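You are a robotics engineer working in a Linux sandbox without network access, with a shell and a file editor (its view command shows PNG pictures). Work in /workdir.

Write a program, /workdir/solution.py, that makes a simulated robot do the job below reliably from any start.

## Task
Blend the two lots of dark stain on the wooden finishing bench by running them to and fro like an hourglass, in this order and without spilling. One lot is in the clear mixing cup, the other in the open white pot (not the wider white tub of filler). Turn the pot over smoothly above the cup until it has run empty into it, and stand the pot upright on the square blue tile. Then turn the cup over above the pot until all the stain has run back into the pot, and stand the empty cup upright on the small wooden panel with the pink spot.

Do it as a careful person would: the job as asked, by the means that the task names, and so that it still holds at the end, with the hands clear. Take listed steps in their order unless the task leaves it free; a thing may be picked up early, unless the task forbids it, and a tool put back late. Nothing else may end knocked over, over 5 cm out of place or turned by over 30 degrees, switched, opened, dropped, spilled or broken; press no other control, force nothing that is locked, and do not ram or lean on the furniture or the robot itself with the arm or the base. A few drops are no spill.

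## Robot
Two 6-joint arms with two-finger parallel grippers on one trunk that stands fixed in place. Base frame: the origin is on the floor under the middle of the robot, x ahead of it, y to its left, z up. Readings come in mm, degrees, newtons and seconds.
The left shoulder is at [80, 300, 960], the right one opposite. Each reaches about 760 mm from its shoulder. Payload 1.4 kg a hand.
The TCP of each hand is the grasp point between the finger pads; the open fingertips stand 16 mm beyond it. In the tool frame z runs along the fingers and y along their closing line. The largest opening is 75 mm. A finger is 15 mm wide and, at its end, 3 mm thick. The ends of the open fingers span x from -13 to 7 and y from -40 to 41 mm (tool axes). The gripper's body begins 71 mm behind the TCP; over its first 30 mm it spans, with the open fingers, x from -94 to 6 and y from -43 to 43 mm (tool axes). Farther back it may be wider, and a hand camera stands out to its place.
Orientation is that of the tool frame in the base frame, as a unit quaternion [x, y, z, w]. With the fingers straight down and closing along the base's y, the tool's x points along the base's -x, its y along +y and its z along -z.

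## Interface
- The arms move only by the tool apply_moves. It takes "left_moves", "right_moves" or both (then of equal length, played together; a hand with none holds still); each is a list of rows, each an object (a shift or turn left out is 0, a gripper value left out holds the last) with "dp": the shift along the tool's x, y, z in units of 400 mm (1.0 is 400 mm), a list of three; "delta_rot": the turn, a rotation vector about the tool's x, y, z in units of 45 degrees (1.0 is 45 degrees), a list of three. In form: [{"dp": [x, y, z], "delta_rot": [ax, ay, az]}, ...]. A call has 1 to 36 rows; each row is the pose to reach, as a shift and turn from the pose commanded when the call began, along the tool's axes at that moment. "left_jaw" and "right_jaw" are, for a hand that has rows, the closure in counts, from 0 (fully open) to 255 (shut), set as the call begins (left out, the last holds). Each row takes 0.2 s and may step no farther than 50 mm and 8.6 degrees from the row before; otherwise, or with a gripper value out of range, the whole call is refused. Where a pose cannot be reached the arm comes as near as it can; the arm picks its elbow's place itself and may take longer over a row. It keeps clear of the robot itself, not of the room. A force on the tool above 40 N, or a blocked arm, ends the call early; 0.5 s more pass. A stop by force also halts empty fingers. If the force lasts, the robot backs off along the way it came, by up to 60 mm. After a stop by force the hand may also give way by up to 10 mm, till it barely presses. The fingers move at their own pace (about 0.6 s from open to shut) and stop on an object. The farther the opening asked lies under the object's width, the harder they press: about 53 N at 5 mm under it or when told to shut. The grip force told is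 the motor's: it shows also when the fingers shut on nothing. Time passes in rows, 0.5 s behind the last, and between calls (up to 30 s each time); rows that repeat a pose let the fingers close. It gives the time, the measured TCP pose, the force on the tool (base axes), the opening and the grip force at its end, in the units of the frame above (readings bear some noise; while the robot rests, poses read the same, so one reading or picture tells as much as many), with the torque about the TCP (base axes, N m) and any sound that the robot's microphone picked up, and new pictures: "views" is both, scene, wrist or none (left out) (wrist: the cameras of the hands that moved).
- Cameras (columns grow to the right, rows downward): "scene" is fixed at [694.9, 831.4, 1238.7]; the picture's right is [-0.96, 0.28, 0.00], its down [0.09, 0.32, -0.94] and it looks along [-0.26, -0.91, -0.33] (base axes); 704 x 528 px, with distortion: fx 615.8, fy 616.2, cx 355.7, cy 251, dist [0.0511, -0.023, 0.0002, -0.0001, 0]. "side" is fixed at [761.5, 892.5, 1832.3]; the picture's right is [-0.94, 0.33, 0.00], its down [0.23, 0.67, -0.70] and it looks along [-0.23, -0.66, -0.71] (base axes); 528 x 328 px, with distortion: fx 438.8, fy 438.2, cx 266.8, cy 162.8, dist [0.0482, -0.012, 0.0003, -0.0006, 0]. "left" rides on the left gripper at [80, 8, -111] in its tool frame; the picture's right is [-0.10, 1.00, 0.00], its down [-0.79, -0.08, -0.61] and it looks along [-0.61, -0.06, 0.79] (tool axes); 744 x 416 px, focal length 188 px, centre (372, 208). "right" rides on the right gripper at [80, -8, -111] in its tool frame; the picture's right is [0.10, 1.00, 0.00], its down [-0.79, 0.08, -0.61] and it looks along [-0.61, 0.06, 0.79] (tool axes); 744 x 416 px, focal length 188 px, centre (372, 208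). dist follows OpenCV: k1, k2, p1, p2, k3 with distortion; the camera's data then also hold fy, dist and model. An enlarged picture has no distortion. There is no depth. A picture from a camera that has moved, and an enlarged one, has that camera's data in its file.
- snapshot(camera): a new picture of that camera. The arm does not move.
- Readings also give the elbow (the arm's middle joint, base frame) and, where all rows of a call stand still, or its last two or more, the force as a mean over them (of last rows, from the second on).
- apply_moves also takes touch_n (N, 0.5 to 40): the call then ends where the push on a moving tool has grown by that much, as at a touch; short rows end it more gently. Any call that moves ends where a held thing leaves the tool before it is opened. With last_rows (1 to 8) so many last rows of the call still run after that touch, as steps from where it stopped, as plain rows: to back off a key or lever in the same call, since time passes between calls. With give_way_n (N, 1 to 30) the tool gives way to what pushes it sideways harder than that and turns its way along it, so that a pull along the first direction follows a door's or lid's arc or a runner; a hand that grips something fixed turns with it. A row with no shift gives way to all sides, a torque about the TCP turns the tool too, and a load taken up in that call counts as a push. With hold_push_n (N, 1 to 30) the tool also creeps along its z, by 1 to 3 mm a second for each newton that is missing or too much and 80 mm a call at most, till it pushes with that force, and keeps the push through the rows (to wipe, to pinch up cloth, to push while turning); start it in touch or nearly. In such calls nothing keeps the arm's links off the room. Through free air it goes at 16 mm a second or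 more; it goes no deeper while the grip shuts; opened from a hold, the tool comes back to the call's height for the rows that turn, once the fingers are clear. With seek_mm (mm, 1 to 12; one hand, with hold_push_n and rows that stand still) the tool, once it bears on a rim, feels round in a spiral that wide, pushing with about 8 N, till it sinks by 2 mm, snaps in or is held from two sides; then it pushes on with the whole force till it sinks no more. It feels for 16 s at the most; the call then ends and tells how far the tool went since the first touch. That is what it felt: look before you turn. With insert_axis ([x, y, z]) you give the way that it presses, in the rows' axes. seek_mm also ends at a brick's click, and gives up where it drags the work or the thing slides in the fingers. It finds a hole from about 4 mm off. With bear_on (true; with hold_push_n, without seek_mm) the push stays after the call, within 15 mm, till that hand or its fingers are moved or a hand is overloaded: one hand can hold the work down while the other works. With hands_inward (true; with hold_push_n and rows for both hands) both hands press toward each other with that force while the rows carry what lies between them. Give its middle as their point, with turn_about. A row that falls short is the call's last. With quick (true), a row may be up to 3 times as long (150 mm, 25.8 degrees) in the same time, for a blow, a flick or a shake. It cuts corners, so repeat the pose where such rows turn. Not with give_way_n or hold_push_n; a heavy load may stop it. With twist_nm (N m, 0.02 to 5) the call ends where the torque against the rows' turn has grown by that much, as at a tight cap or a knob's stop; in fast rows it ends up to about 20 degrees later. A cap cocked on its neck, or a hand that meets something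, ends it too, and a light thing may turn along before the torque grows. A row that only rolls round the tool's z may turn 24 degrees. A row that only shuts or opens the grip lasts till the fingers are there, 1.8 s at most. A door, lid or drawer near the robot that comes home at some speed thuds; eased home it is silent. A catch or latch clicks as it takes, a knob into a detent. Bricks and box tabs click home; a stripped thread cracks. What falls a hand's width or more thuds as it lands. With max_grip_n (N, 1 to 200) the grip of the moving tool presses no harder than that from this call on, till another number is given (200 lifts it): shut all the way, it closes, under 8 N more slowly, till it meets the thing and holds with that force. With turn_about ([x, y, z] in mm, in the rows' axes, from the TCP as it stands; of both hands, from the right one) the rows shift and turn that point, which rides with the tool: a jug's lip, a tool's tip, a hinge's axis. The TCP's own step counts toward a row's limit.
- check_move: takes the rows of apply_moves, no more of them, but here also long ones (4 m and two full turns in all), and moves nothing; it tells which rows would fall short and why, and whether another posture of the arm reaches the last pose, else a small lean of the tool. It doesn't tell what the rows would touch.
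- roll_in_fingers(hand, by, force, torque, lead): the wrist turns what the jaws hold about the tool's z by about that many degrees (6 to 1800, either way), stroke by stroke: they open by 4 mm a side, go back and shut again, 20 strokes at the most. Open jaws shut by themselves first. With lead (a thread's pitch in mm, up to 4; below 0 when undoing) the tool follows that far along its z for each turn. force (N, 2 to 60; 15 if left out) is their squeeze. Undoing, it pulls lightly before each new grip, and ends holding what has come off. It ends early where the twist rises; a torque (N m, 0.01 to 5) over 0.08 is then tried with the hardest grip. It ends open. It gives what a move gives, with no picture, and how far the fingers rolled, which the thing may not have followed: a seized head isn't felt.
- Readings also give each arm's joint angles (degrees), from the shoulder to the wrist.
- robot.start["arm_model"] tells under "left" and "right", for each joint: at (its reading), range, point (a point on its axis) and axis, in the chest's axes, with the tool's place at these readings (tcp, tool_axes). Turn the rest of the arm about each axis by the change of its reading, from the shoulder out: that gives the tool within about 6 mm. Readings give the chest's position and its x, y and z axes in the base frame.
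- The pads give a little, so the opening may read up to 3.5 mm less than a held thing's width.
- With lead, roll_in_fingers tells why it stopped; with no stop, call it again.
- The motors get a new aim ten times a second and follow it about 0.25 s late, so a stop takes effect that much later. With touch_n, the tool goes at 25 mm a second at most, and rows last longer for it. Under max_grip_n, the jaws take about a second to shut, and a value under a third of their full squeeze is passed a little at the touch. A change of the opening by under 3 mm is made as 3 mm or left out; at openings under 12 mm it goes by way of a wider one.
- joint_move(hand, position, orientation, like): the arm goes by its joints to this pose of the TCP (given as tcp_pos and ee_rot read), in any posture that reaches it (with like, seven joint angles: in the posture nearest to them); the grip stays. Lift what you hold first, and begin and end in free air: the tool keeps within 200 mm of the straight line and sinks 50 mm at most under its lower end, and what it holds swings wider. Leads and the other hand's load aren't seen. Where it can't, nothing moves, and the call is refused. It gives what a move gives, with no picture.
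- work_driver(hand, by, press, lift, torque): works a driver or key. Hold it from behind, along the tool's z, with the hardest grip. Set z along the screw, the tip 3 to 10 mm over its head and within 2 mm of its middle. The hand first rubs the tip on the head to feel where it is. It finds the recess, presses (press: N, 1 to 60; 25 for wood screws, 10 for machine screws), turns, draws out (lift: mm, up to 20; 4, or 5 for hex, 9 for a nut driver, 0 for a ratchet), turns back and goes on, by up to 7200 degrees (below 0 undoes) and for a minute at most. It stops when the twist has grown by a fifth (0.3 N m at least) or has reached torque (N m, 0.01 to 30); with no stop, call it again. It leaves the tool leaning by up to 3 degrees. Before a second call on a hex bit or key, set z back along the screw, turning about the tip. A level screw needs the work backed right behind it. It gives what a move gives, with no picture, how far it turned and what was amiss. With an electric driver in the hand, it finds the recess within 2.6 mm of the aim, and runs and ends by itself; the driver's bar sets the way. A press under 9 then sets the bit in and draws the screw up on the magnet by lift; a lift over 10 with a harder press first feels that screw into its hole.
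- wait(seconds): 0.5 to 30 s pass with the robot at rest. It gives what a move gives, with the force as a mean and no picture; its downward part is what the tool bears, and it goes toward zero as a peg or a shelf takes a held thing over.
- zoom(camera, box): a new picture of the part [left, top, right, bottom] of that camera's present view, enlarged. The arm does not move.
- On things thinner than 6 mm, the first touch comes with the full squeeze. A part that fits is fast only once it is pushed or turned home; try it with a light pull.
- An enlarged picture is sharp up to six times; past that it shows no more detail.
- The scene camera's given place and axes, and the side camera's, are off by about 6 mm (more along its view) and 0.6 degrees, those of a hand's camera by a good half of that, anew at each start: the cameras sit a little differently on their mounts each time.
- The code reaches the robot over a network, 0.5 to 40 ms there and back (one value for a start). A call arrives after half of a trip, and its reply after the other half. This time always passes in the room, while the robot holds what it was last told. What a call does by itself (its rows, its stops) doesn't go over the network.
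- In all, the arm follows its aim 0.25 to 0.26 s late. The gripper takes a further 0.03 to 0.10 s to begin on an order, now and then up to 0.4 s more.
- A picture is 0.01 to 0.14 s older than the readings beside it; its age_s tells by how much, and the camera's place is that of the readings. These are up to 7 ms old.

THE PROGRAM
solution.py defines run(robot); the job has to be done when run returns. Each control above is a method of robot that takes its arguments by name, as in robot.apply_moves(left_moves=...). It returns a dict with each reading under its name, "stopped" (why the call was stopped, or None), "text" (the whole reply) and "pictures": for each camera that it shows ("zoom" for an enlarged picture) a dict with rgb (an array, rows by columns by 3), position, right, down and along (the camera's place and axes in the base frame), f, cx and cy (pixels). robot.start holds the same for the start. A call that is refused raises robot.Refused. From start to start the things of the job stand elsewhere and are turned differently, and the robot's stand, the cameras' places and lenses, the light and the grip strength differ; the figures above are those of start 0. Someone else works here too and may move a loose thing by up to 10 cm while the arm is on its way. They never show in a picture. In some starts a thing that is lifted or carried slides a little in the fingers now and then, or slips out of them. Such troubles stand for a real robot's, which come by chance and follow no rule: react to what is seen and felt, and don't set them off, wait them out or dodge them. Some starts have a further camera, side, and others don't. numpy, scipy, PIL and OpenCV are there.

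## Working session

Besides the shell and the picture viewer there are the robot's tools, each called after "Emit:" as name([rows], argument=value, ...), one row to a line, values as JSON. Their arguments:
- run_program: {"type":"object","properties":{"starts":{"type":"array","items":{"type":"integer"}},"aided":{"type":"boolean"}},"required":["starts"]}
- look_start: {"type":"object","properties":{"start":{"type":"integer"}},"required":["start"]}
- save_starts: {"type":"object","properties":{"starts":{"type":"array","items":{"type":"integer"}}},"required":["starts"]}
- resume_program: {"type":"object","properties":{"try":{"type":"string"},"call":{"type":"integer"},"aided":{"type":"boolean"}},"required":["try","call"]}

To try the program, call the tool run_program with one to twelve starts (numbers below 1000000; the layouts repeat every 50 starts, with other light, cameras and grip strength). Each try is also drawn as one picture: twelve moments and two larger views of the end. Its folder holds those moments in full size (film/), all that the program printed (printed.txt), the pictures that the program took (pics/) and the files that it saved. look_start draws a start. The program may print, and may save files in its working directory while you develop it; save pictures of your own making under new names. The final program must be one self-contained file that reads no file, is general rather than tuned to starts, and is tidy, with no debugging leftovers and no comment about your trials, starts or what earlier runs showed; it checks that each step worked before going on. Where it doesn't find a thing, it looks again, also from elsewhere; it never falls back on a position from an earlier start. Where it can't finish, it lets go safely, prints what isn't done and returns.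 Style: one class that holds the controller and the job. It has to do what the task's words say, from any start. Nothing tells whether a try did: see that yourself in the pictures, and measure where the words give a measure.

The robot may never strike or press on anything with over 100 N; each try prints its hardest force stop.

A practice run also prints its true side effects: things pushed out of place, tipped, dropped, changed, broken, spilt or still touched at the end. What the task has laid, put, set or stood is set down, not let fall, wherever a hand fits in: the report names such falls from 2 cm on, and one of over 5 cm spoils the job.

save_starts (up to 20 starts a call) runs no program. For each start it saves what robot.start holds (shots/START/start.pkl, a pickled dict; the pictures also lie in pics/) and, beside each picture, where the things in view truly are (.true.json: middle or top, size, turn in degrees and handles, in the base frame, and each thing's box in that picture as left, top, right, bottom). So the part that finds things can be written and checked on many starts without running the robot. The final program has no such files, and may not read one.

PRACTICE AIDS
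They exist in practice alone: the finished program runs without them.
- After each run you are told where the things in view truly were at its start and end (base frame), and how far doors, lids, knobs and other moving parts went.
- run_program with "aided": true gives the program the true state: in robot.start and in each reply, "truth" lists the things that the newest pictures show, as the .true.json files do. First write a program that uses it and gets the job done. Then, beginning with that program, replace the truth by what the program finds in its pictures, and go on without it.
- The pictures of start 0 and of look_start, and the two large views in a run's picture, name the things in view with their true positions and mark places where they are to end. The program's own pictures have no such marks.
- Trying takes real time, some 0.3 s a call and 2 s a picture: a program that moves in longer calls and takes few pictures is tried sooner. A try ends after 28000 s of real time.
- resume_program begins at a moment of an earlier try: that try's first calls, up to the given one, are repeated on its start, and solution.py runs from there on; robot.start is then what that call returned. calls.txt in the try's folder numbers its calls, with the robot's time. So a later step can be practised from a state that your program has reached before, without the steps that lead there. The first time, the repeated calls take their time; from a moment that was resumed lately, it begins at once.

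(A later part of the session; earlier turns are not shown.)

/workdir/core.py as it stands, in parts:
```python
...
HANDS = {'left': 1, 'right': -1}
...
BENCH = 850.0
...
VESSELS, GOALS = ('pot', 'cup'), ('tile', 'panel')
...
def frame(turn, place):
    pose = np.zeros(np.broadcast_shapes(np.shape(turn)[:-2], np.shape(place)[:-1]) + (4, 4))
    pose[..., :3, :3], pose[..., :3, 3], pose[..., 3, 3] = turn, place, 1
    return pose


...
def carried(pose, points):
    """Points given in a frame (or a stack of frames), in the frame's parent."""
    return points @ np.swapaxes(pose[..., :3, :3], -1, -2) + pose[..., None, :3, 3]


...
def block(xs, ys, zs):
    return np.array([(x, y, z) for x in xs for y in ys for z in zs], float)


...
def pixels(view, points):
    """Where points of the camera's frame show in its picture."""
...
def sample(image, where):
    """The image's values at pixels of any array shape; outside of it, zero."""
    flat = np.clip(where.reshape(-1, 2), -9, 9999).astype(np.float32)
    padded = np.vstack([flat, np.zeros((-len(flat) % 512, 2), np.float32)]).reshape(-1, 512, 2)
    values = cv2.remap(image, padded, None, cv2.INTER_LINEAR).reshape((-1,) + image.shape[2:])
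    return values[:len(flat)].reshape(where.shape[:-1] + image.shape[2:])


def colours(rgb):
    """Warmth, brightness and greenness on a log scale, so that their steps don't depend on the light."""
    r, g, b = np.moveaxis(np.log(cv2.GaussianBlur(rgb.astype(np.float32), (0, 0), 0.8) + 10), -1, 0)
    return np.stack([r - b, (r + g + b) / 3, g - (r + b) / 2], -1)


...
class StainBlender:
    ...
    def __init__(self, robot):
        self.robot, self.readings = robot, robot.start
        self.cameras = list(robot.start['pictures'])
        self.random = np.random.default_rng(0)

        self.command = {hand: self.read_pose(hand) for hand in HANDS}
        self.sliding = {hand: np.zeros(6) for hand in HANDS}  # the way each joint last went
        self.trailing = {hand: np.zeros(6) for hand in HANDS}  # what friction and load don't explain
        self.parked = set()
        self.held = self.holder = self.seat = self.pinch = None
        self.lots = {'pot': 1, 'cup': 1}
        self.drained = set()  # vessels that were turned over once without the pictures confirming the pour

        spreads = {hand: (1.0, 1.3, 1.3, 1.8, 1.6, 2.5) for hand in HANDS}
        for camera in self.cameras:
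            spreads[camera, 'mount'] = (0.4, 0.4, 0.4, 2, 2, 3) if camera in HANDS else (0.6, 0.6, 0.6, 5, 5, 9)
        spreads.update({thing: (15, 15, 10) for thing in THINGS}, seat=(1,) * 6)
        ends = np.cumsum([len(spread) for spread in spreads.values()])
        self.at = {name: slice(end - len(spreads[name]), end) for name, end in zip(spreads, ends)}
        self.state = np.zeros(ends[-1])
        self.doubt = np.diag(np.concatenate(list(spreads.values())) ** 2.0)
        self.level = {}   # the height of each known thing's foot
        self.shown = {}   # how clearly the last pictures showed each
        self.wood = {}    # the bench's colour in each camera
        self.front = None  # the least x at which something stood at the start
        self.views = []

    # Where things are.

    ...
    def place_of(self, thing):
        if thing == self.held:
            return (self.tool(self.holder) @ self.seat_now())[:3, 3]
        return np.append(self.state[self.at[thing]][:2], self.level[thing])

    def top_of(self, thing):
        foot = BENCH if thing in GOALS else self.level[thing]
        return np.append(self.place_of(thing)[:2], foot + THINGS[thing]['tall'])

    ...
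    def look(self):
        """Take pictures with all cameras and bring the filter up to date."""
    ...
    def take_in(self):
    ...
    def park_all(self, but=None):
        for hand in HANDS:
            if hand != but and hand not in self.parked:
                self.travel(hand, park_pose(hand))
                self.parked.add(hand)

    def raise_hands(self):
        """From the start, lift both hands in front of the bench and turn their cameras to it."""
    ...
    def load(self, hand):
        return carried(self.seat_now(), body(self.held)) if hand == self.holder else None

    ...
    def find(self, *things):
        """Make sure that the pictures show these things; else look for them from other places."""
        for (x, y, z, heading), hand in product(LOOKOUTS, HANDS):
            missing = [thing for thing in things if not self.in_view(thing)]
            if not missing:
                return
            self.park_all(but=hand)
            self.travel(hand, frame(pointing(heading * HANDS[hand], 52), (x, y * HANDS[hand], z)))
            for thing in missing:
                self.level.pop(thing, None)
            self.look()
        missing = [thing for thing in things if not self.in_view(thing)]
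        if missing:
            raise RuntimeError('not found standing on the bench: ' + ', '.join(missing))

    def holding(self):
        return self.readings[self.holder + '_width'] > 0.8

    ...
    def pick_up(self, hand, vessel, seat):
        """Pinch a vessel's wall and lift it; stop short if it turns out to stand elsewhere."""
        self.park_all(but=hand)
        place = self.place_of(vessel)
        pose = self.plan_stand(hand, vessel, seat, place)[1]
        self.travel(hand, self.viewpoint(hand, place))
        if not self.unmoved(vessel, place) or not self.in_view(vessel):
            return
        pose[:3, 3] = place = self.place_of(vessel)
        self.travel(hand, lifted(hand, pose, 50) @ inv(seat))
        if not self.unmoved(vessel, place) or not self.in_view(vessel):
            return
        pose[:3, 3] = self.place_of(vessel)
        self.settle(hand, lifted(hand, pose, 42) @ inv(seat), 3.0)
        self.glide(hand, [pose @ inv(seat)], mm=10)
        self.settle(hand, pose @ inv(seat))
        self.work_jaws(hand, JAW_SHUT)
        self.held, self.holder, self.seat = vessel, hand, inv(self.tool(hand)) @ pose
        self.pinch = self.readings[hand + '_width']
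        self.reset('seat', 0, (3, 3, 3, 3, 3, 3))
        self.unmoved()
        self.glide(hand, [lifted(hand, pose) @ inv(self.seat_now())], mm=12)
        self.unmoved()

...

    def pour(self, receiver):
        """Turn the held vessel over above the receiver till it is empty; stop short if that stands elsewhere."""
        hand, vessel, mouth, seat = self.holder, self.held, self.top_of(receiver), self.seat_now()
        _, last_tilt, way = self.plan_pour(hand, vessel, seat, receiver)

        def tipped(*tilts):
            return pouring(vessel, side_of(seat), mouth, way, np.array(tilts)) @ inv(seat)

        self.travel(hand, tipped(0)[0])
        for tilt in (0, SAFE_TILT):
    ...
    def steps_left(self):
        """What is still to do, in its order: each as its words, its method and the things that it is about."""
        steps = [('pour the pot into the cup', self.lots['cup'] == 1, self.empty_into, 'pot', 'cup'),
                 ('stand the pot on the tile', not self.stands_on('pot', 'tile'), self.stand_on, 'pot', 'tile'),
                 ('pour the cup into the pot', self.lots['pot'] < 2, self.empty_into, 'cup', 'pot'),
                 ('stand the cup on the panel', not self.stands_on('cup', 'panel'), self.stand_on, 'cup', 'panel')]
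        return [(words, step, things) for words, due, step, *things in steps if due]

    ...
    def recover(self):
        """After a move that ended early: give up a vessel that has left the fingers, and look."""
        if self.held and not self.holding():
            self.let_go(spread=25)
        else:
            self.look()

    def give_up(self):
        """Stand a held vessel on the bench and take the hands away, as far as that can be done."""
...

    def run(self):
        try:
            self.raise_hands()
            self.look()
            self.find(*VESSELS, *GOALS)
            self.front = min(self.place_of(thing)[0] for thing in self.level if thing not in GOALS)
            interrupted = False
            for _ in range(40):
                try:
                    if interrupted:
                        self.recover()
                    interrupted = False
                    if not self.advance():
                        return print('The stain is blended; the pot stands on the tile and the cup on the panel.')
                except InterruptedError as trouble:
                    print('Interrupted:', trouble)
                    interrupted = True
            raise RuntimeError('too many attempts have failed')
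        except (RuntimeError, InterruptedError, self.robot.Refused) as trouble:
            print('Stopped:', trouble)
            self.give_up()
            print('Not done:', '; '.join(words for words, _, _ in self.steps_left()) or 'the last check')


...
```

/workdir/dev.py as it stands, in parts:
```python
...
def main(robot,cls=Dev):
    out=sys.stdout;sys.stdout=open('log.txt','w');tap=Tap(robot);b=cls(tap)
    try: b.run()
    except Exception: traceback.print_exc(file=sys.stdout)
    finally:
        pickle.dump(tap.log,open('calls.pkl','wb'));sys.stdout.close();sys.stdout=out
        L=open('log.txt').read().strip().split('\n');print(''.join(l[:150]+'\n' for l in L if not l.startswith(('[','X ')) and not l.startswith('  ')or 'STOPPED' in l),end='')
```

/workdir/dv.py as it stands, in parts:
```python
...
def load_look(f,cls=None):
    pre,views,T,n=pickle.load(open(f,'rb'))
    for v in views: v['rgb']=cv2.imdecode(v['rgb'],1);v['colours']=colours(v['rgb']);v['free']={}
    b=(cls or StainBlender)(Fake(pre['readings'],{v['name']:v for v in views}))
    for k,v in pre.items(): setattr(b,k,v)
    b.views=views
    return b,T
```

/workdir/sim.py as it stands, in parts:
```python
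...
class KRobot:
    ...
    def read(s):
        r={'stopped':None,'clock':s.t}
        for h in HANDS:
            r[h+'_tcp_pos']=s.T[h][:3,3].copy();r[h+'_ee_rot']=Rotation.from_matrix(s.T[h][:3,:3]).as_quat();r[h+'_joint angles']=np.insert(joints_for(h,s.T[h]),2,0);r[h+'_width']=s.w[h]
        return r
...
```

View /workdir/v/s315b.png

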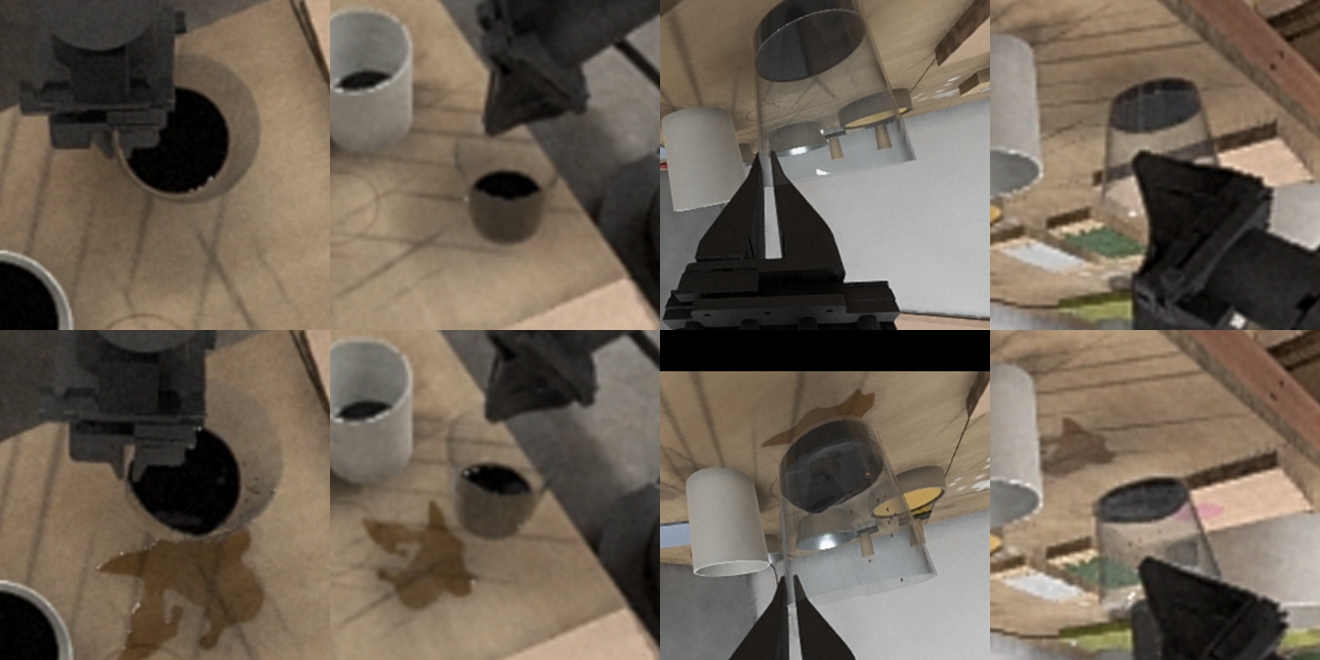

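```bash
cd /workdir && cat > solution.py <<'EOF'
import sys
sys.path.insert(0,'/workdir')
import dev
class Short(dev.Dev):
    def advance(s):
        s.na=getattr(s,'na',0)+1
        if s.na>2: raise KeyboardInterrupt
        return super().advance()
def run(robot):
    try: dev.main(robot,Short)
    except KeyboardInterrupt: pass
EOF
```

```text
(no output)
```

Emit:
run_program(starts=[315,325], aided=true)

```text
start 315: the program ran to its end; ended at 92 s after 85 calls; force stops 0; side effects: stain pot is still touched; picture: runs/032_start315/film.png
truly, at the start (base frame, mm): stain pot middle [592.0, 7.0, 900.0], turned 37.0 degrees; mixing cup middle [531.0, 155.0, 895.0], turned 102.0 degrees; wall tile middle [632.0, -162.0, 853.0], turned 147.0 degrees; filled panel middle [564.0, 312.0, 859.0], turned 175.0 degrees; spray can middle [560.0, -280.0, 933.0], turned 90.0 degrees; spray can button middle [560.0, -280.0, 1028.0], slid to -0.0 (shut 0.0, open 4.0); filler tub middle [560.0, 464.0, 900.0], turned -90.0 degrees; painted slat middle [720.0, 424.0, 860.0], turned -90.0 degrees; sanding drawer middle [644.0, -90.0, 663.0], slid to 0.0 (shut 0.0, open 360.0); wax tin middle [780.0, 204.0, 864.0], turned -90.0 degrees; painted slat middle [810.0, 424.0, 860.0], turned -90.0 degrees; mixer speed dial middle [660.0, 655.0, 905.0], turned to 0.0 degrees (shut 0.0, open 160.0)
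truly, at the end (base frame, mm): stain pot middle [578.0, 4.0, 958.0], turned 39.0 degrees; mixing cup middle [531.0, -103.0, 895.0], turned 79.0 degrees; wall tile middle [632.0, -162.0, 853.0], turned 147.0 degrees; filled panel middle [564.0, 312.0, 859.0], turned 175.0 degrees; oil dish middle [800.0, 64.0, 873.0], turned -180.0 degrees; primer dish middle [800.0, -96.0, 873.0], turned -180.0 degrees; wax tin middle [780.0, 204.0, 864.0], turned -90.0 degrees; spray can button middle [560.0, -280.0, 1028.0], slid to -0.0 (shut 0.0, open 4.0); spray can middle [560.0, -280.0, 933.0], turned 90.0 degrees; filler tub middle [560.0, 464.0, 900.0], turned -90.0 degrees; sanding drawer middle [644.0, -90.0, 663.0], slid to 0.0 (shut 0.0, open 360.0); oil pad middle [920.0, 124.0, 887.0], turned -90.0 degrees; paint brush middle [840.0, -240.0, 858.0], turned 0.0 degrees; wax pad middle [920.0, 224.0, 887.0], turned -90.0 degrees; painted slat middle [720.0, 424.0, 860.0], turned -90.0 degrees
truly, parts that move: spray can button slides from 0 (shut) to 4 (open) mm: -0 at the start, -0 to -0 on the way, -0 at the end; sanding drawer slides from 0 (shut) to 360 (open) mm: 0 at the start, 0 to 0 on the way, 0 at the end; mixer speed dial turns from 0 (shut) to 160 (open) degrees: 0 at the start, 0 to 0 on the way, 0 at the end; hood fan switch turns from 0 (shut) to 50 (open) degrees: -0 at the start, -0 to -0 on the way, -0 at the end

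start 325: the program ran to its end; ended at 101 s after 88 calls; force stops 0; side effects: stain pot is still touched; picture: runs/032_start325/film.png
truly, at the start (base frame, mm): stain pot middle [565.0, 35.0, 900.0], turned -178.0 degrees; mixing cup middle [698.0, 92.0, 895.0], turned -93.0 degrees; wall tile middle [668.0, -102.0, 853.0], turned 80.0 degrees; filled panel middle [563.0, 260.0, 859.0], turned -14.0 degrees; spray can middle [560.0, -330.0, 933.0], turned 90.0 degrees; spray can button middle [560.0, -330.0, 1027.0], slid to -0.0 (shut 0.0, open 4.0); filler tub middle [593.0, 450.0, 900.0], turned -90.0 degrees; sanding drawer middle [644.0, -140.0, 663.0], slid to 0.0 (shut 0.0, open 360.0); painted slat middle [753.0, 410.0, 860.0], turned -90.0 degrees; mixer speed dial middle [660.0, 605.0, 905.0], turned to 0.0 degrees (shut 0.0, open 160.0); wax tin middle [813.0, 190.0, 864.0], turned -90.0 degrees; paint brush middle [840.0, -290.0, 858.0], turned 0.0 degrees
truly, at the end (base frame, mm): stain pot middle [560.0, 31.0, 958.0], turned 166.0 degrees; mixing cup middle [563.0, -183.0, 895.0], turned -101.0 degrees; wall tile middle [668.0, -102.0, 853.0], turned 80.0 degrees; filled panel middle [563.0, 260.0, 859.0], turned -14.0 degrees; oil dish middle [833.0, 50.0, 873.0], turned -180.0 degrees; primer dish middle [833.0, -110.0, 873.0], turned -180.0 degrees; spray can button middle [560.0, -330.0, 1027.0], slid to -0.0 (shut 0.0, open 4.0); spray can middle [560.0, -330.0, 933.0], turned 90.0 degrees; wax tin middle [813.0, 190.0, 864.0], turned -90.0 degrees; filler tub middle [593.0, 450.0, 900.0], turned -90.0 degrees; sanding drawer middle [644.0, -140.0, 663.0], slid to 0.0 (shut 0.0, open 360.0); oil pad middle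 [953.0, 110.0, 887.0], turned -90.0 degrees; paint brush middle [840.0, -290.0, 858.0], turned 0.0 degrees
truly, parts that move: spray can button slides from 0 (shut) to 4 (open) mm: -0 at the start, -0 to -0 on the way, -0 at the end; sanding drawer slides from 0 (shut) to 360 (open) mm: 0 at the start, 0 to 0 on the way, 0 at the end; mixer speed dial turns from 0 (shut) to 160 (open) degrees: 0 at the start, 0 to 0 on the way, 0 at the end; hood fan switch turns from 0 (shut) to 50 (open) degrees: -0 at the start, -0 to -0 on the way, -0 at the end
```

```bash
cd /workdir && cp core.py solution.py && for s in 315 325; do echo == $s; grep -v "^X" runs/032_start$s/log.txt | cut -c1-210 | head -16; done; python3 - <<'EOF'
import pickle,numpy as np
np.set_printoptions(precision=1,suppress=True,linewidth=200)
for s in (315,325):
    L=pickle.load(open(f'runs/032_start{s}/calls.pkl','rb'))
    for n,name,k,r in L:
        if 18<=n<=42 and name=='apply_moves' :
            print(s,n,len(k.get('left_moves',[])),'t%.1f'%r['clock'],np.array(r['left_tcp_pos']),'w',r['left_width'],'g',r['left_grasp_force'],'F',np.array(r['left_force']),np.array(r['left_joint angles']))
EOF
sed -n 14,34p runs/031_start325/calls.txt | grep -v snapshot | tr '\n' ';'
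```

```text
== 315
[7 8s] look 1 pot [-2 -2] 6/7/3/7 | cup [-2 1] 6/7/3/4 | tile [-2 -1] 4/6/10/7 | panel [-4 0] 10/0/10/6 st20
[7 8s] PICK left cup side -1 slant 38 at [529.  155.6 850. ]
[13 26s] look 2 pot [-1 -1] 6/7/3/7 | cup [-1 1] 6/7/2/3 | tile [-1 -1] 5/6/10/7 | panel [-2 0] 10/0/9/5 st23
[19 30s] look 3 pot [0 0] 6/7/3/7 | cup [1 1] 5/6/2/3 | tile [0 0] 4/6/10/7 | panel [-1 0] 0/0/9/4 st21
[27 37s] look 4 pot [1 -1] 5/7/3/7 | *cup [0 0 2] t3/2 w6.3 seat[0 0 3 2 -2 -3] 5/6/2/3 | tile [1 0] 4/6/10/7 | panel [0 0] 4/0/9/4 st19
[33 42s] look 5 pot [1 0] 6/7/3/7 | *cup [-2 0 3] t3/3 w6.3 seat[-2 -3 2 2 -2 -5] 5/7/4/3 | tile [1 0] 4/6/10/7 | panel [0 -1] 0/1/9/4 st13
[33 42s] SET None [ 529. -100.  850.]
[39 50s] look 6 pot [3 0] 2/0/3/8 | *cup [1 -1 0] t1/2 w6.3 seat[2 -3 2 1 -1 -5] 6/6/2/6 | tile [2 1] 0/6/10/7 | panel [3 0] 0/4/9/4 st22
[45 54s] look 7 pot [3 -1] 1/0/3/7 | *cup [1 -2 0] t2/1 w6.3 seat[1 -4 4 2 -2 -4] 6/6/6/2 | tile [2 1] 0/6/10/7 | panel [3 0] 0/0/9/4 st22
[50 60s] letgo [ 533.2 -104.6  849.9]
[58 66s] look 8 pot [3 0] 8/5/3/8 | cup [3 -1] 8/7/7/2 | tile [2 1] 3/6/10/7 | panel [3 0] 0/5/9/4 st32
[58 66s] PICK right pot side 1 slant 32 at [594.7   6.6 850. ]
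[65 76s] look 9 pot [2 -2] 6/8/3/8 | cup [3 -2] 4/2/1/2 | tile [2 0] 0/2/10/7 | panel [3 -1] 10/8/10/7 st21
[71 80s] look 10 pot [2 -1] 5/5/2/4 | cup [3 -3] 4/0/5/1 | tile [2 0] 1/0/10/7 | panel [3 -2] 10/9/10/7 st21
[79 87s] look 11 *pot [2 -1 -1] t0/1 w7.8 seat[0 0 0 0 3 0] 4/6/1/4 | cup [2 -3] 3/1/3/1 | tile [2 0] 0/0/10/7 | panel [3 -2] 9/6/10/6 st25
[85 92s] look 12 *pot [3 -2 -2] t1/1 w7.8 seat[0 0 1 0 3 1] 5/7/2/4 | cup [1 -3] 4/0/4/0 | tile [2 0] 0/0/10/6 | panel [3 -2] 10/9/10/6 st23
== 325
[7 9s] look 1 pot [2 1] 8/7/8/8 | cup [3 1] 7/4/8/6 | tile [1 0] 0/8/4/6 | panel [1 0] 9/6/10/8 st19
[7 9s] PICK left cup side 1 slant 26 at [700.8  92.8 850. ]
[13 28s] look 2 pot [1 2] 9/7/9/8 | cup [2 1] 8/4/8/7 | tile [0 1] 1/8/4/6 | panel [1 1] 0/6/10/7 st25
[19 32s] look 3 pot [1 1] 1/8/8/8 | cup [2 1] 3/5/7/7 | tile [0 0] 4/8/2/6 | panel [1 0] 0/6/10/8 st24
[27 40s] look 4 pot [0 1] 1/7/5/9 | *cup [1 3 1] t2/3 w4.6 seat[-2 0 -3 -2 1 3] 5/4/6/7 | tile [-1 0] 6/8/0/6 | panel [0 0] 0/6/10/8 st1
[33 44s] look 5 pot [0 2] 2/7/8/8 | *cup [2 1 1] t1/1 w4.6 seat[-2 -1 -4 -3 1 3] 5/4/6/7 | tile [-1 1] 4/8/2/6 | panel [0 0] 0/6/10/5 st0
[33 44s] SET None [ 563.1 -180.   850. ]
[39 54s] look 6 pot [1 1] 0/6/9/0 | *cup [2 1 0] t2/1 w4.6 seat[-1 -2 -3 -3 2 2] 5/6/4/0 | tile [0 2] 6/2/7/4 | panel [1 0] 0/5/10/7 st17
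[46 59s] look 7 pot [2 1] 0/4/9/1 | *cup [3 1 -1] t1/1 w4.6 seat[-1 -2 -4 -3 2 3] 5/7/3/1 | tile [1 2] 10/0/7/4 | panel [2 0] 0/5/10/7 st18
[53 68s] letgo [ 564.2 -182.4  849.6]
[61 75s] look 8 pot [2 0] 6/7/9/5 | cup [2 1] 7/8/5/1 | tile [1 1] 8/1/7/5 | panel [2 -1] 0/5/10/0 st22
[61 75s] PICK right pot side -1 slant 32 at [566.8  35.1 850. ]
[68 85s] look 9 pot [1 -1] 8/9/9/5 | cup [1 0] 5/2/4/3 | tile [0 -1] 1/10/7/6 | panel [1 -1] 9/8/10/0 st20
[74 89s] look 10 pot [0 -1] 8/6/9/1 | cup [1 0] 6/0/2/3 | tile [-1 -2] 0/5/7/6 | panel [1 -2] 9/10/10/8 st20
[82 96s] look 11 *pot [-1 -1 0] t2/2 w5.2 seat[3 0 4 -2 3 5] 7/6/8/0 | cup [1 -1] 3/0/0/3 | tile [-1 -2] 0/9/6/6 | panel [0 -2] 9/6/10/8 st26
[88 101s] look 12 *pot [-1 -1 0] t1/1 w4.9 seat[3 -2 4 -1 3 6] 7/6/8/0 | cup [2 -2] 5/0/0/2 | tile [-1 -2] 0/5/8/6 | panel [0 -2] 9/10/10/8 st20
315 20 3 t32.2 [520.8 119.5 968.5] w 37.0 g 0.1 F [ 0.4 -1.   2.4] [ 23.4  15.9   0.  101.6  11.9  94.3  -6.3]
315 21 8 t34.4 [518.3 120.4 925.1] w 37.0 g 0.0 F [-0.1 -0.6  1.5] [ 23.4  18.4   0.  108.5   2.7  94.2  -6.2]
315 22 5 t36.3 [518.8 120.8 924.5] w 6.3 g 52.8 F [-1.5  0.7  0.8] [ 23.3  18.5   0.  108.5   2.6  94.3  -6.1]
315 28 9 t40.9 [521.4 125.  989. ] w 6.3 g 53.3 F [ 0.3 -0.8 -3.5] [20.6 14.3  0.  99.  15.7 87.6 -7.4]
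315 34 24 t48.5 [ 499.3 -114.5  987.6] w 6.3 g 53.2 F [-5.3  6.2 -2.8] [43.2 44.   0.  52.7 35.  87.6 -8. ]
315 40 7 t52.5 [ 506.6 -123.   942.6] w 6.3 g 52.8 F [ 0.3 -0.8  1. ] [43.6 46.3  0.  59.3 25.7 88.1 -9.6]
325 20 3 t34.6 [703.4 135.8 982.8] w 37.1 g 0.1 F [-3.4  0.2  0.1] [13.7 46.9  0.  60.8  7.1 88.1  3.1]
325 21 8 t36.7 [715.8 131.  939. ] w 37.1 g 0.1 F [-6.9  1.8 -0.5] [13.8 52.7  0.  59.7  3.  88.1  3.1]
325 22 5 t38.5 [717.3 130.5 940.3] w 4.6 g 55.2 F [-6.6  1.2 -0.8] [13.8 52.9  0.  59.3  2.9 88.1  3.1]
325 28 10 t43.2 [687.6 135.3 996.9] w 4.6 g 54.6 F [ 2.3 -0.1 -2. ] [15.  42.8  0.  63.9  9.  91.8  2.9]
325 34 34 t52.9 [ 563.8 -137.7 1012.7] w 4.6 g 54.5 F [-4.1  4.6 -1.9] [42.9 48.1  0.  52.  14.6 99.3  5.7]
325 40 9 t57.4 [ 582.6 -149.2  963. ] w 4.6 g 55.2 F [-5.4  6.5 -2.3] [42.4 57.5  0.  44.8 14.3 99.1  7. ]
325 41 2 t58.3 [ 583.1 -149.3  960.2] w 4.6 g 55.0 F [-6.3  4.3 -1.2] [42.4 57.9  0.  44.3 14.7 98.8  7. ]
14 31.9 s apply_moves;15 32.9 s wait;20 35.2 s apply_moves;21 37.3 s apply_moves;22 39.2 s apply_moves;23 40.3 s wait;28 43.9 s apply_moves;29 45.0 s wait;34 48.6 s apply_moves;
```

```bash
cd /workdir
sed -n 1,60p dv.py | cut -c1-170; python3 - <<'EOF'
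import sys,glob,json,cv2,numpy as np
sys.path.insert(0,'/workdir')
from core import *
for d in ('runs/031_start315','runs/031_start325'):
  for cam in ('scene','side'):
    fs=sorted(glob.glob(d+'/pics/*_%s.png'%cam))[1:]
    a,b=(colours(cv2.imread(f)[...,::-1]) for f in (fs[0],fs[-1]))
    v=json.load(open(fs[0][:-4]+'.json'))
    pose=frame(np.stack([v['right'],v['down'],v['along']],1),v['position'])
    pts=block(range(480,760,5),range(-300,400,5),(BENCH,))
    ch=sample(b-a,pixels(v,carried(inv(pose),pts)))
    wet=(ch[:,0]>0.2)&(ch[:,1]<-0.2)
    print(d,cam,wet.sum(),np.median(ch[wet],0).round(2),np.median(pts[wet],0),np.median(ch,0).round(2))
EOF
```

```text
# offline helpers
import sys,pickle,glob,time,json
sys.path.insert(0,'/workdir')
from core import *
import core
np.set_printoptions(precision=1,suppress=True,linewidth=190)
NAME={'pot':'stain pot','cup':'mixing cup','tub':'filler tub','can':'spray can','panel':'filled panel','tile':'wall tile'}
class Fake:
    def __init__(s,r,pics): s.start=dict(r,pictures=pics);s.r=r;s.p=pics
    def wait(s,seconds): return s.r
    def snapshot(s,camera): return {'pictures':{camera:s.p[camera]}}
def overlay(b,size=(744,420)):
    poses=b.poses(b.state[None]);ims=[]
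    for v in b.views:
        im=v['rgb'][...,::-1].copy();m=v['past arms']<9000;im[m]=(im[m]*.7+(50,0,0)).astype(np.uint8)
        for t in b.level:
            _,w,n,sc,vis=contour(v,t,inv(poses[v['name']])@poses[t],12)
            for p,ok in zip(w[0],vis[0]):
                if np.abs(p).max()<3000: cv2.circle(im,(int(p[0]*16),int(p[1]*16)),12,(0,255,0) if ok else (0,0,255),-1,cv2.LINE_AA,4)
        ims.append(im)
    ims=[i for v,i in sorted(zip([v['name'] for v in b.views],ims),key=lambda a:a[0])]
    out=np.zeros((416+528,744*2,3),np.uint8)
    for k,im in enumerate(ims):
        im=im[:528,:744];out[416*(k//2):416*(k//2)+im.shape[0],744*(k%2):744*(k%2)+im.shape[1]]=im
    return out
def report(s,T):
    out=[]
    for k in ('pot','cup','tile','panel'):
        if k not in s.level: out.append(k+' NONE');continue
        t=T.get(NAME[k]);sh='/'.join('%d'%round(10*s.shown[k][c]) for c in sorted(s.shown[k]))
        if k==s.held:
            P=s.tool(s.holder)@s.seat_now();c=(P@(0,0,THINGS[k]['height']/2,1))[:3];tilt=math.degrees(math.acos(P[2,2]))
            out.append('*%s %s t%.0f%s w%.1f seat%s %s'%(k,(c-t['centre']).round().astype(int) if t else c.round(),tilt,'/%d'%t['tilt'] if t else '',s.readings[s.holder+'
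        else: out.append('%s %s%s %s'%(k,(s.place_of(k)[:2]-(t['centre'][:2] if t else 0)).round().astype(int),' T%d'%t['tilt'] if t and t['tilt'] else '',sh))
    return ' | '.join(out).replace('[ ','[').replace('  ',' ')
def load_look(f,cls=None):
    pre,views,T,n=pickle.load(open(f,'rb'))
    for v in views: v['rgb']=cv2.imdecode(v['rgb'],1);v['colours']=colours(v['rgb']);v['free']={}
    b=(cls or StainBlender)(Fake(pre['readings'],{v['name']:v for v in views}))
    for k,v in pre.items(): setattr(b,k,v)
    b.views=views
    return b,T
runs/031_start315 scene 264 [ 0.29 -0.47  0.04] [610. 105. 850.] [ 0. -0.  0.]
runs/031_start315 side 294 [ 0.29 -0.36  0.03] [625.  75. 850.] [ 0. -0.  0.]
runs/031_start325 scene 433 [ 0.46 -0.7   0.02] [735. 210. 850.] [0. 0. 0.]
runs/031_start325 side 454 [ 0.44 -0.68  0.01] [725. 260. 850.] [-0.   -0.01 -0.  ]
```

```bash
cd /workdir && python3 - <<'EOF'
s=open('core.py').read()
def rep(a,b):
    global s
    assert s.count(a)==1,a
    s=s.replace(a,b)
rep("""        self.lots = {'pot': 1, 'cup': 1}
""","""        self.misses = 0  # pinches in a row that caught nothing
        self.lots = {'pot': 1, 'cup': 1}
""")
rep("""        self.views = []

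    # Where things are.""","""        self.views, self.first_views = [], []

    # Where things are.""")
rep("""        self.park_all(but=hand)
        place = self.place_of(vessel)
        pose = self.plan_stand""","""        if self.misses >= 3:
            raise RuntimeError(f'the fingers keep missing the {vessel}; it may have fallen over')
        self.park_all(but=hand)
        place = self.place_of(vessel)
        pose = self.plan_stand""")
rep("""        self.pinch = self.readings[hand + '_width']
""","""        self.pinch = self.readings[hand + '_width']
        self.misses = 0 if self.holding() else self.misses + 1
""")
rep("""    def pour(self, receiver):
""","""    def puddle(self):
        \"\"\"How many square mm of the bench a fixed camera shows darker and browner than at the start.\"\"\"
        bench, poses = block(range(480, 760, 5), range(-300, 400, 5), (BENCH,)), self.poses(self.state[None])
        areas = [0]
        for first, last in zip(self.first_views, self.views):
            if last['name'] not in HANDS:
                where = pixels(last, carried(inv(poses[last['name']][0]), bench))
                in_sight = sample(np.minimum(first['free']['tile'], last['free']['tile']), where) > 5e3
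                warmer, brighter, _ = sample(last['colours'] - first['colours'], where).T
                areas.append(25 * (in_sight & (warmer > 0.2) & (brighter < -0.2)).sum())
        return max(areas)

    def pour(self, receiver):
""")
old=s[s.index("    def run(self):\n"):s.index("\n\ndef run(robot):")]
new='''    def work(self):
        """Find the things, then take step after step till the pictures show the job done."""
        self.raise_hands()
        self.look()
        self.find(*VESSELS, *GOALS)
        self.first_views = self.views
        self.front = min(self.place_of(thing)[0] for thing in self.level if thing not in GOALS)
        interrupted = False
        for _ in range(40):
            try:
                if interrupted:
                    self.recover()
                interrupted = False
                if not self.advance():
                    return
            except InterruptedError as trouble:
                print('Interrupted:', trouble)
                interrupted = True
        raise RuntimeError('too many attempts have failed')

    def run(self):
        try:
            self.work()
            print('The stain is blended; the pot stands on the tile and the cup on the panel.')
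        except (RuntimeError, InterruptedError, self.robot.Refused) as trouble:
            print('Stopped:', trouble)
            self.give_up()
            print('Not done:', '; '.join(words for words, _, _ in self.steps_left()) or 'the last check')
        if self.puddle() > 1500:
            print('Not done cleanly: the bench shows a new dark patch, which may be spilt stain.')
'''
s=s.replace(old,new)
open('core.py','w').write(s)
EOF
cat > t9.py <<'EOF'
from dv import *
from multiprocessing import Pool
def one(d):
    L=sorted(glob.glob(d+'/look*.pkl'))
    a,_=load_look(L[0]);a.take_in()
    b,_=load_look(L[-1]);b.take_in();b.first_views=a.views
    return d.split('/')[1],b.puddle()
if __name__=='__main__':
    with Pool(4) as p: print(p.map(one,sorted(glob.glob('runs/015_*')+glob.glob('runs/028_*')+glob.glob('runs/014_*'))))
EOF
OMP_NUM_THREADS=1 python3 t9.py | sed 's/np.int64//g'
```

```text
multiprocessing.pool.RemoteTraceback: 
"""
Traceback (most recent call last):
  File "/workdir/t9.py", line 5, in one
    a,_=load_look(L[0]);a.take_in()
                  ~^^^
IndexError: list index out of range
"""

The above exception was the direct cause of the following exception:

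Traceback (most recent call last):
  File "/workdir/t9.py", line 9, in <module>
    with Pool(4) as p: print(p.map(one,sorted(glob.glob('runs/015_*')+glob.glob('runs/028_*')+glob.glob('runs/014_*'))))
                             ~~~~~^^^^^^^^^^^^^^^^^^^^^^^^^^^^^^^^^^^^^^^^^^^^^^^^^^^^^^^^^^^^^^^^^^^^^^^^^^^^^^^^^^^^^
IndexError: list index out of range
```

```bash
cd /workdir && sed -i "s#sorted(glob.glob('runs/015_\*')+glob.glob('runs/028_\*')+glob.glob('runs/014_\*'))#[d for d in sorted(glob.glob('runs/01[2-5]_*')+glob.glob('runs/028_*')) if len(glob.glob(d+'/look*.pkl'))>4]#" t9.py && OMP_NUM_THREADS=1 python3 t9.py 2>&1 | sed 's/np.int64//g; s/_start/:/g' | tail -5
```

```text
[('012:1', (200)), ('012:11', 0), ('012:12', 0), ('012:2', 0), ('012:5', (450)), ('012:9', (450)), ('015:12', 0), ('015:15', (350)), ('015:16', 0), ('015:18', 0), ('015:19', 0), ('015:20', 0), ('015:22', 0), ('015:25', 0), ('015:27', 0), ('015:28', (775)), ('015:31', 0), ('028:29', (275)), ('028:30', (2550)), ('028:32', (5050)), ('028:33', (675)), ('028:34', 0), ('028:36', (2775)), ('028:37', (2650)), ('028:38', (1925)), ('028:39', (225)), ('028:48', (1475)), ('028:49', (500)), ('028:9', (375))]
```

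```bash
cd /workdir && cat > t10.py <<'EOF'
from dv import *
rows=[]
for d in ('runs/028_start32','runs/028_start36','runs/015_start28'):
    L=sorted(glob.glob(d+'/look*.pkl'))
    a,_=load_look(L[0]);a.take_in()
    b,_=load_look(L[-1]);b.take_in()
    bench, poses = block(range(480, 760, 5), range(-300, 400, 5), (BENCH,)), b.poses(b.state[None])
    for first,last in zip(a.views,b.views):
        if last['name']!='scene': continue
        where = pixels(last, carried(inv(poses[last['name']][0]), bench))
        ok = sample(np.minimum(first['free']['tile'], last['free']['tile']), where) > 5e3
        ch=sample(last['colours'] - first['colours'], where)
        wet=ok&(ch[:,0]>.2)&(ch[:,1]<-.2)
        print(d,wet.sum(),np.median(ch[wet],0).round(2).tolist(),np.median(bench[wet],0),np.median(ch[ok],0).round(2).tolist())
        ims=[v['rgb'][...,::-1].copy() for v in (first,last)]
        for p in where[wet]: cv2.circle(ims[1],(int(p[0]),int(p[1])),1,(0,255,0),-1)
        rows.append(np.hstack([cv2.resize(i,(440,330)) for i in ims]))
cv2.imwrite('v/wet.png',np.vstack(rows))
EOF
python3 t10.py
```

```text
runs/028_start32 202 [0.25, -2.680000066757202, 0.029999999329447746] [ 572.5 -205.   850. ] [-0.0, -0.0, -0.0]
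runs/028_start36 111 [0.27000001072883606, -0.28999999165534973, 0.029999999329447746] [ 595. -165.  850.] [-0.0, 0.0, -0.0]
runs/015_start28 23 [0.27000001072883606, -0.23999999463558197, 0.019999999552965164] [ 655. -125.  850.] [0.0, 0.0, 0.0]
```

View /workdir/v/wet.png

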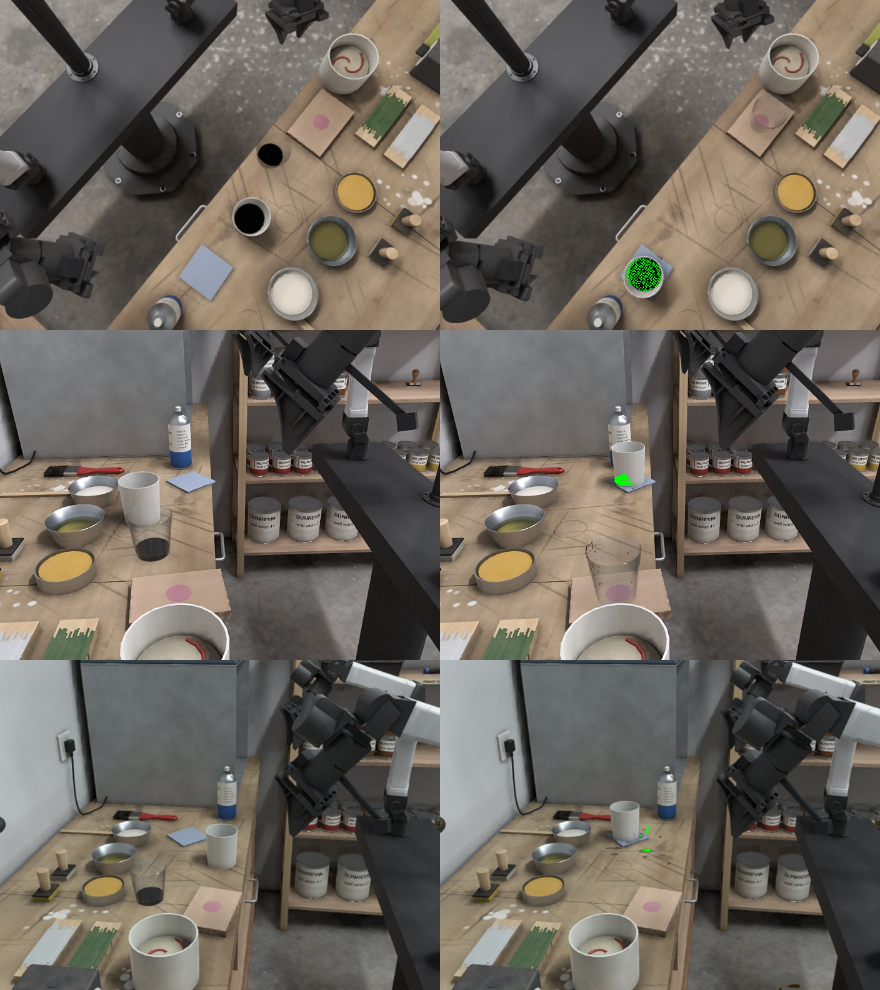

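```bash
cd /workdir && cat > t11.py <<'EOF'
from dv import *
d='runs/028_start32'
L=sorted(glob.glob(d+'/look*.pkl'));print(L[-2:],len(L))
b,T=load_look(L[-1]);print(b.level,b.held);b.take_in()
print(b.level,{t:b.place_of(t) for t in b.level})
v=[v for v in b.views if v['name']=='scene'][0]
P=b.poses(b.state[None])
w=pixels(v,carried(inv(P['scene'][0]),np.array([b.top_of('pot'),b.place_of('pot')])))
print(w,{t:sample(v['free'][t],w) for t in v['free']})
EOF
python3 t11.py; tail -3 runs/028_start32/log.txt | cut -c1-200
```

```text
['runs/028_start32/look37.pkl', 'runs/028_start32/look38.pkl'] 38
{'tub': 850.0, 'can': 853.0, 'pot': np.float64(857.0), 'cup': np.float64(868.0), 'tile': 850.0, 'panel': 868.0} None
{'tub': 850.0, 'can': 853.0, 'pot': np.float64(857.0), 'cup': np.float64(868.0), 'tile': 850.0, 'panel': 868.0} {'tub': array([  0.,   0., 850.]), 'can': array([  0.,   0., 853.]), 'pot': array([514.2, 456.5, 857. ]), 'cup': array([ 563.3, -320.8,  868. ]), 'tile': array([ 575.7, -204.5,  850. ]), 'panel': array([557.5, 296.1, 868. ])}
[[567.   87.1]
 [547.6 115.2]] {'tub': array([1078.7, 1078.7], dtype=float32), 'can': array([1078.7, 1078.7], dtype=float32), 'pot': array([10000., 10000.], dtype=float32), 'cup': array([1078.7, 1078.7], dtype=float32), 'tile': array([1078.7, 1078.7], dtype=float32), 'panel': array([1078.7, 1078.7], dtype=float32)}
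[233 282s] look 37 pot [0 5] 7/7/2 | cup [-8 6] 5/3/-1 | tile [0 7] 6/5/5 | panel [-9 5] 0/0/0 st0
[238 286s] look 38 pot [0 5] 6/7/3 | cup [-9 6] 5/3/0 | tile [0 7] 6/5/4 | panel [-10  5] 0/0/0 st0
The stain is blended; the pot stands on the tile and the cup on the panel.
```

```bash
cd /workdir && python3 - <<'EOF'
s=open('dv.py').read()
s=s.replace("{v['name']:v for v in views}))","dict({v['name']:v for v in views},**({'side':None} if len(views)==3 else {}))))")
open('dv.py','w').write(s)
EOF
OMP_NUM_THREADS=1 python3 t9.py 2>&1 | sed 's/np.int64//g; s/_start/:/g' | tail -5
```

```text
[('012:1', (200)), ('012:11', 0), ('012:12', 0), ('012:2', 0), ('012:5', (450)), ('012:9', (450)), ('015:12', 0), ('015:15', (350)), ('015:16', 0), ('015:18', 0), ('015:19', 0), ('015:20', 0), ('015:22', 0), ('015:25', 0), ('015:27', 0), ('015:28', (775)), ('015:31', 0), ('028:29', (75)), ('028:30', 0), ('028:32', 0), ('028:33', (50)), ('028:34', 0), ('028:36', 0), ('028:37', 0), ('028:38', 0), ('028:39', 0), ('028:48', (850)), ('028:49', (100)), ('028:9', (325))]
```

```bash
cd /workdir && cp core.py core_v5.py && cp core.py solution.py && awk 'length>120' solution.py | wc -l && python3 -m pyflakes solution.py 2>&1 | head -3; sed -n 34,60p runs/031_start325/calls.txt | grep -v snapshot | tr '\n' ';'
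```

```text
0
python3.13: No module named pyflakes
34 48.6 s apply_moves;35 50.4 s apply_moves;36 52.3 s apply_moves;37 54.4 s apply_moves;38 55.5 s wait;43 68.9 s apply_moves;44 70.0 s wait;49 73.1 s apply_moves;50 74.1 s wait;55 76.4 s apply_moves;56 78.5 s apply_moves;57 80.3 s apply_moves;58 81.3 s wait;
```

Emit:
resume_program(try="031_start325", call=40)

```text
start 325: the program ran to its end; ended at 109 s after 36 calls; force stops 0; side effects: measuring cup tipped; spilled 39 ml or g; measuring cup was dropped, not set down; something was spilt; picture: runs/033_start325/film.png
truly, at the start (base frame, mm): stain pot middle [565.0, 35.0, 900.0], turned -178.0 degrees; mixing cup middle [698.0, 92.0, 895.0], turned -93.0 degrees; wall tile middle [668.0, -102.0, 853.0], turned 80.0 degrees; filled panel middle [563.0, 260.0, 859.0], turned -14.0 degrees; spray can middle [560.0, -330.0, 933.0], turned 90.0 degrees; spray can button middle [560.0, -330.0, 1027.0], slid to -0.0 (shut 0.0, open 4.0); filler tub middle [593.0, 450.0, 900.0], turned -90.0 degrees; sanding drawer middle [644.0, -140.0, 663.0], slid to 0.0 (shut 0.0, open 360.0); painted slat middle [753.0, 410.0, 860.0], turned -90.0 degrees; mixer speed dial middle [660.0, 605.0, 905.0], turned to 0.0 degrees (shut 0.0, open 160.0); wax tin middle [813.0, 190.0, 864.0], turned -90.0 degrees; paint brush middle [840.0, -290.0, 858.0], turned 0.0 degrees
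truly, at the end (base frame, mm): stain pot middle [565.0, 35.0, 900.0], turned -178.0 degrees; mixing cup middle [725.0, 105.0, 888.0], turned 124.0 degrees; wall tile middle [668.0, -102.0, 853.0], turned 80.0 degrees; filled panel middle [563.0, 260.0, 859.0], turned -14.0 degrees; spray can button middle [560.0, -330.0, 1027.0], slid to -0.0 (shut 0.0, open 4.0); spray can middle [560.0, -330.0, 933.0], turned 90.0 degrees; hood fan switch middle [525.0, -480.0, 1378.0], turned to -0.0 degrees (shut 0.0, open 50.0); filler tub middle [593.0, 450.0, 900.0], turned -90.0 degrees
truly, parts that move: spray can button slides from 0 (shut) to 4 (open) mm: -0 at the start, -0 to -0 on the way, -0 at the end; sanding drawer slides from 0 (shut) to 360 (open) mm: 0 at the start, 0 to 0 on the way, 0 at the end; mixer speed dial turns from 0 (shut) to 160 (open) degrees: 0 at the start, 0 to 0 on the way, 0 at the end; hood fan switch turns from 0 (shut) to 50 (open) degrees: -0 at the start, -0 to -0 on the way, -0 at the end
Stopped: not found standing on the bench: cup
Not done: pour the pot into the cup; stand the pot on the tile; pour the cup into the pot; stand the cup on the panel
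```

```bash
cd /workdir && cat > solution.py <<'EOF'
import sys
sys.path.insert(0,'/workdir')
import core
class Empty(core.StainBlender):
    def holding(s): return False
def run(robot): Empty(robot).run()
EOF
```

```text
(no output)
```

Emit:
run_program(starts=[3], aided=true)

```text
start 3: the program ran to its end; ended at 84 s after 92 calls; force stops 0; side effects: none; picture: runs/034_start3/film.png
truly, at the start (base frame, mm): stain pot middle [577.0, -39.0, 900.0], turned 3.0 degrees; mixing cup middle [555.0, 95.0, 895.0], turned 54.0 degrees; wall tile middle [548.0, -200.0, 853.0], turned 62.0 degrees; filled panel middle [546.0, 268.0, 859.0], turned -165.0 degrees; spray can middle [560.0, -380.0, 933.0], turned 90.0 degrees; filler tub middle [560.0, 432.0, 900.0], turned -90.0 degrees; spray can button middle [560.0, -380.0, 1028.0], slid to -0.0 (shut 0.0, open 4.0); painted slat middle [720.0, 392.0, 860.0], turned -90.0 degrees; sanding drawer middle [644.0, -190.0, 663.0], slid to 0.0 (shut 0.0, open 360.0); mixer speed dial middle [660.0, 555.0, 905.0], turned to 0.0 degrees (shut 0.0, open 160.0); wax tin middle [780.0, 172.0, 864.0], turned -90.0 degrees; painted slat middle [810.0, 392.0, 860.0], turned -90.0 degrees; primer dish middle [800.0, -128.0, 873.0], turned -180.0 degrees
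truly, at the end (base frame, mm): stain pot middle [594.0, -33.0, 900.0], turned 20.0 degrees; mixing cup middle [555.0, 95.0, 895.0], turned 54.0 degrees; wall tile middle [548.0, -200.0, 853.0], turned 62.0 degrees; filled panel middle [546.0, 268.0, 859.0], turned -165.0 degrees; spray can button middle [560.0, -380.0, 1028.0], slid to -0.0 (shut 0.0, open 4.0); spray can middle [560.0, -380.0, 933.0], turned 90.0 degrees; filler tub middle [560.0, 432.0, 900.0], turned -90.0 degrees; hood fan switch middle [525.0, -530.0, 1378.0], turned to -0.0 degrees (shut 0.0, open 50.0); mixer speed dial middle [660.0, 555.0, 905.0], turned to 0.0 degrees (shut 0.0, open 160.0); painted slat middle [720.0, 392.0, 860.0], turned -90.0 degrees
truly, parts that move: spray can button slides from 0 (shut) to 4 (open) mm: -0 at the start, -0 to -0 on the way, -0 at the end; sanding drawer slides from 0 (shut) to 360 (open) mm: 0 at the start, 0 to 0 on the way, 0 at the end; mixer speed dial turns from 0 (shut) to 160 (open) degrees: 0 at the start, 0 to 0 on the way, 0 at the end; hood fan switch turns from 0 (shut) to 50 (open) degrees: -0 at the start, -0 to -0 on the way, -0 at the end
Interrupted: the pot is not between the fingers
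Interrupted: the pot is not between the fingers
Interrupted: the pot is not between the fingers
Stopped: the fingers keep missing the pot; it may have fallen over
Not done: pour the pot into the cup; stand the pot on the tile; pour the cup into the pot; stand the cup on the panel
```

```bash
cd /workdir && cp core.py solution.py && cmp solution.py core_v5.py && echo restored
```

```text
restored
```

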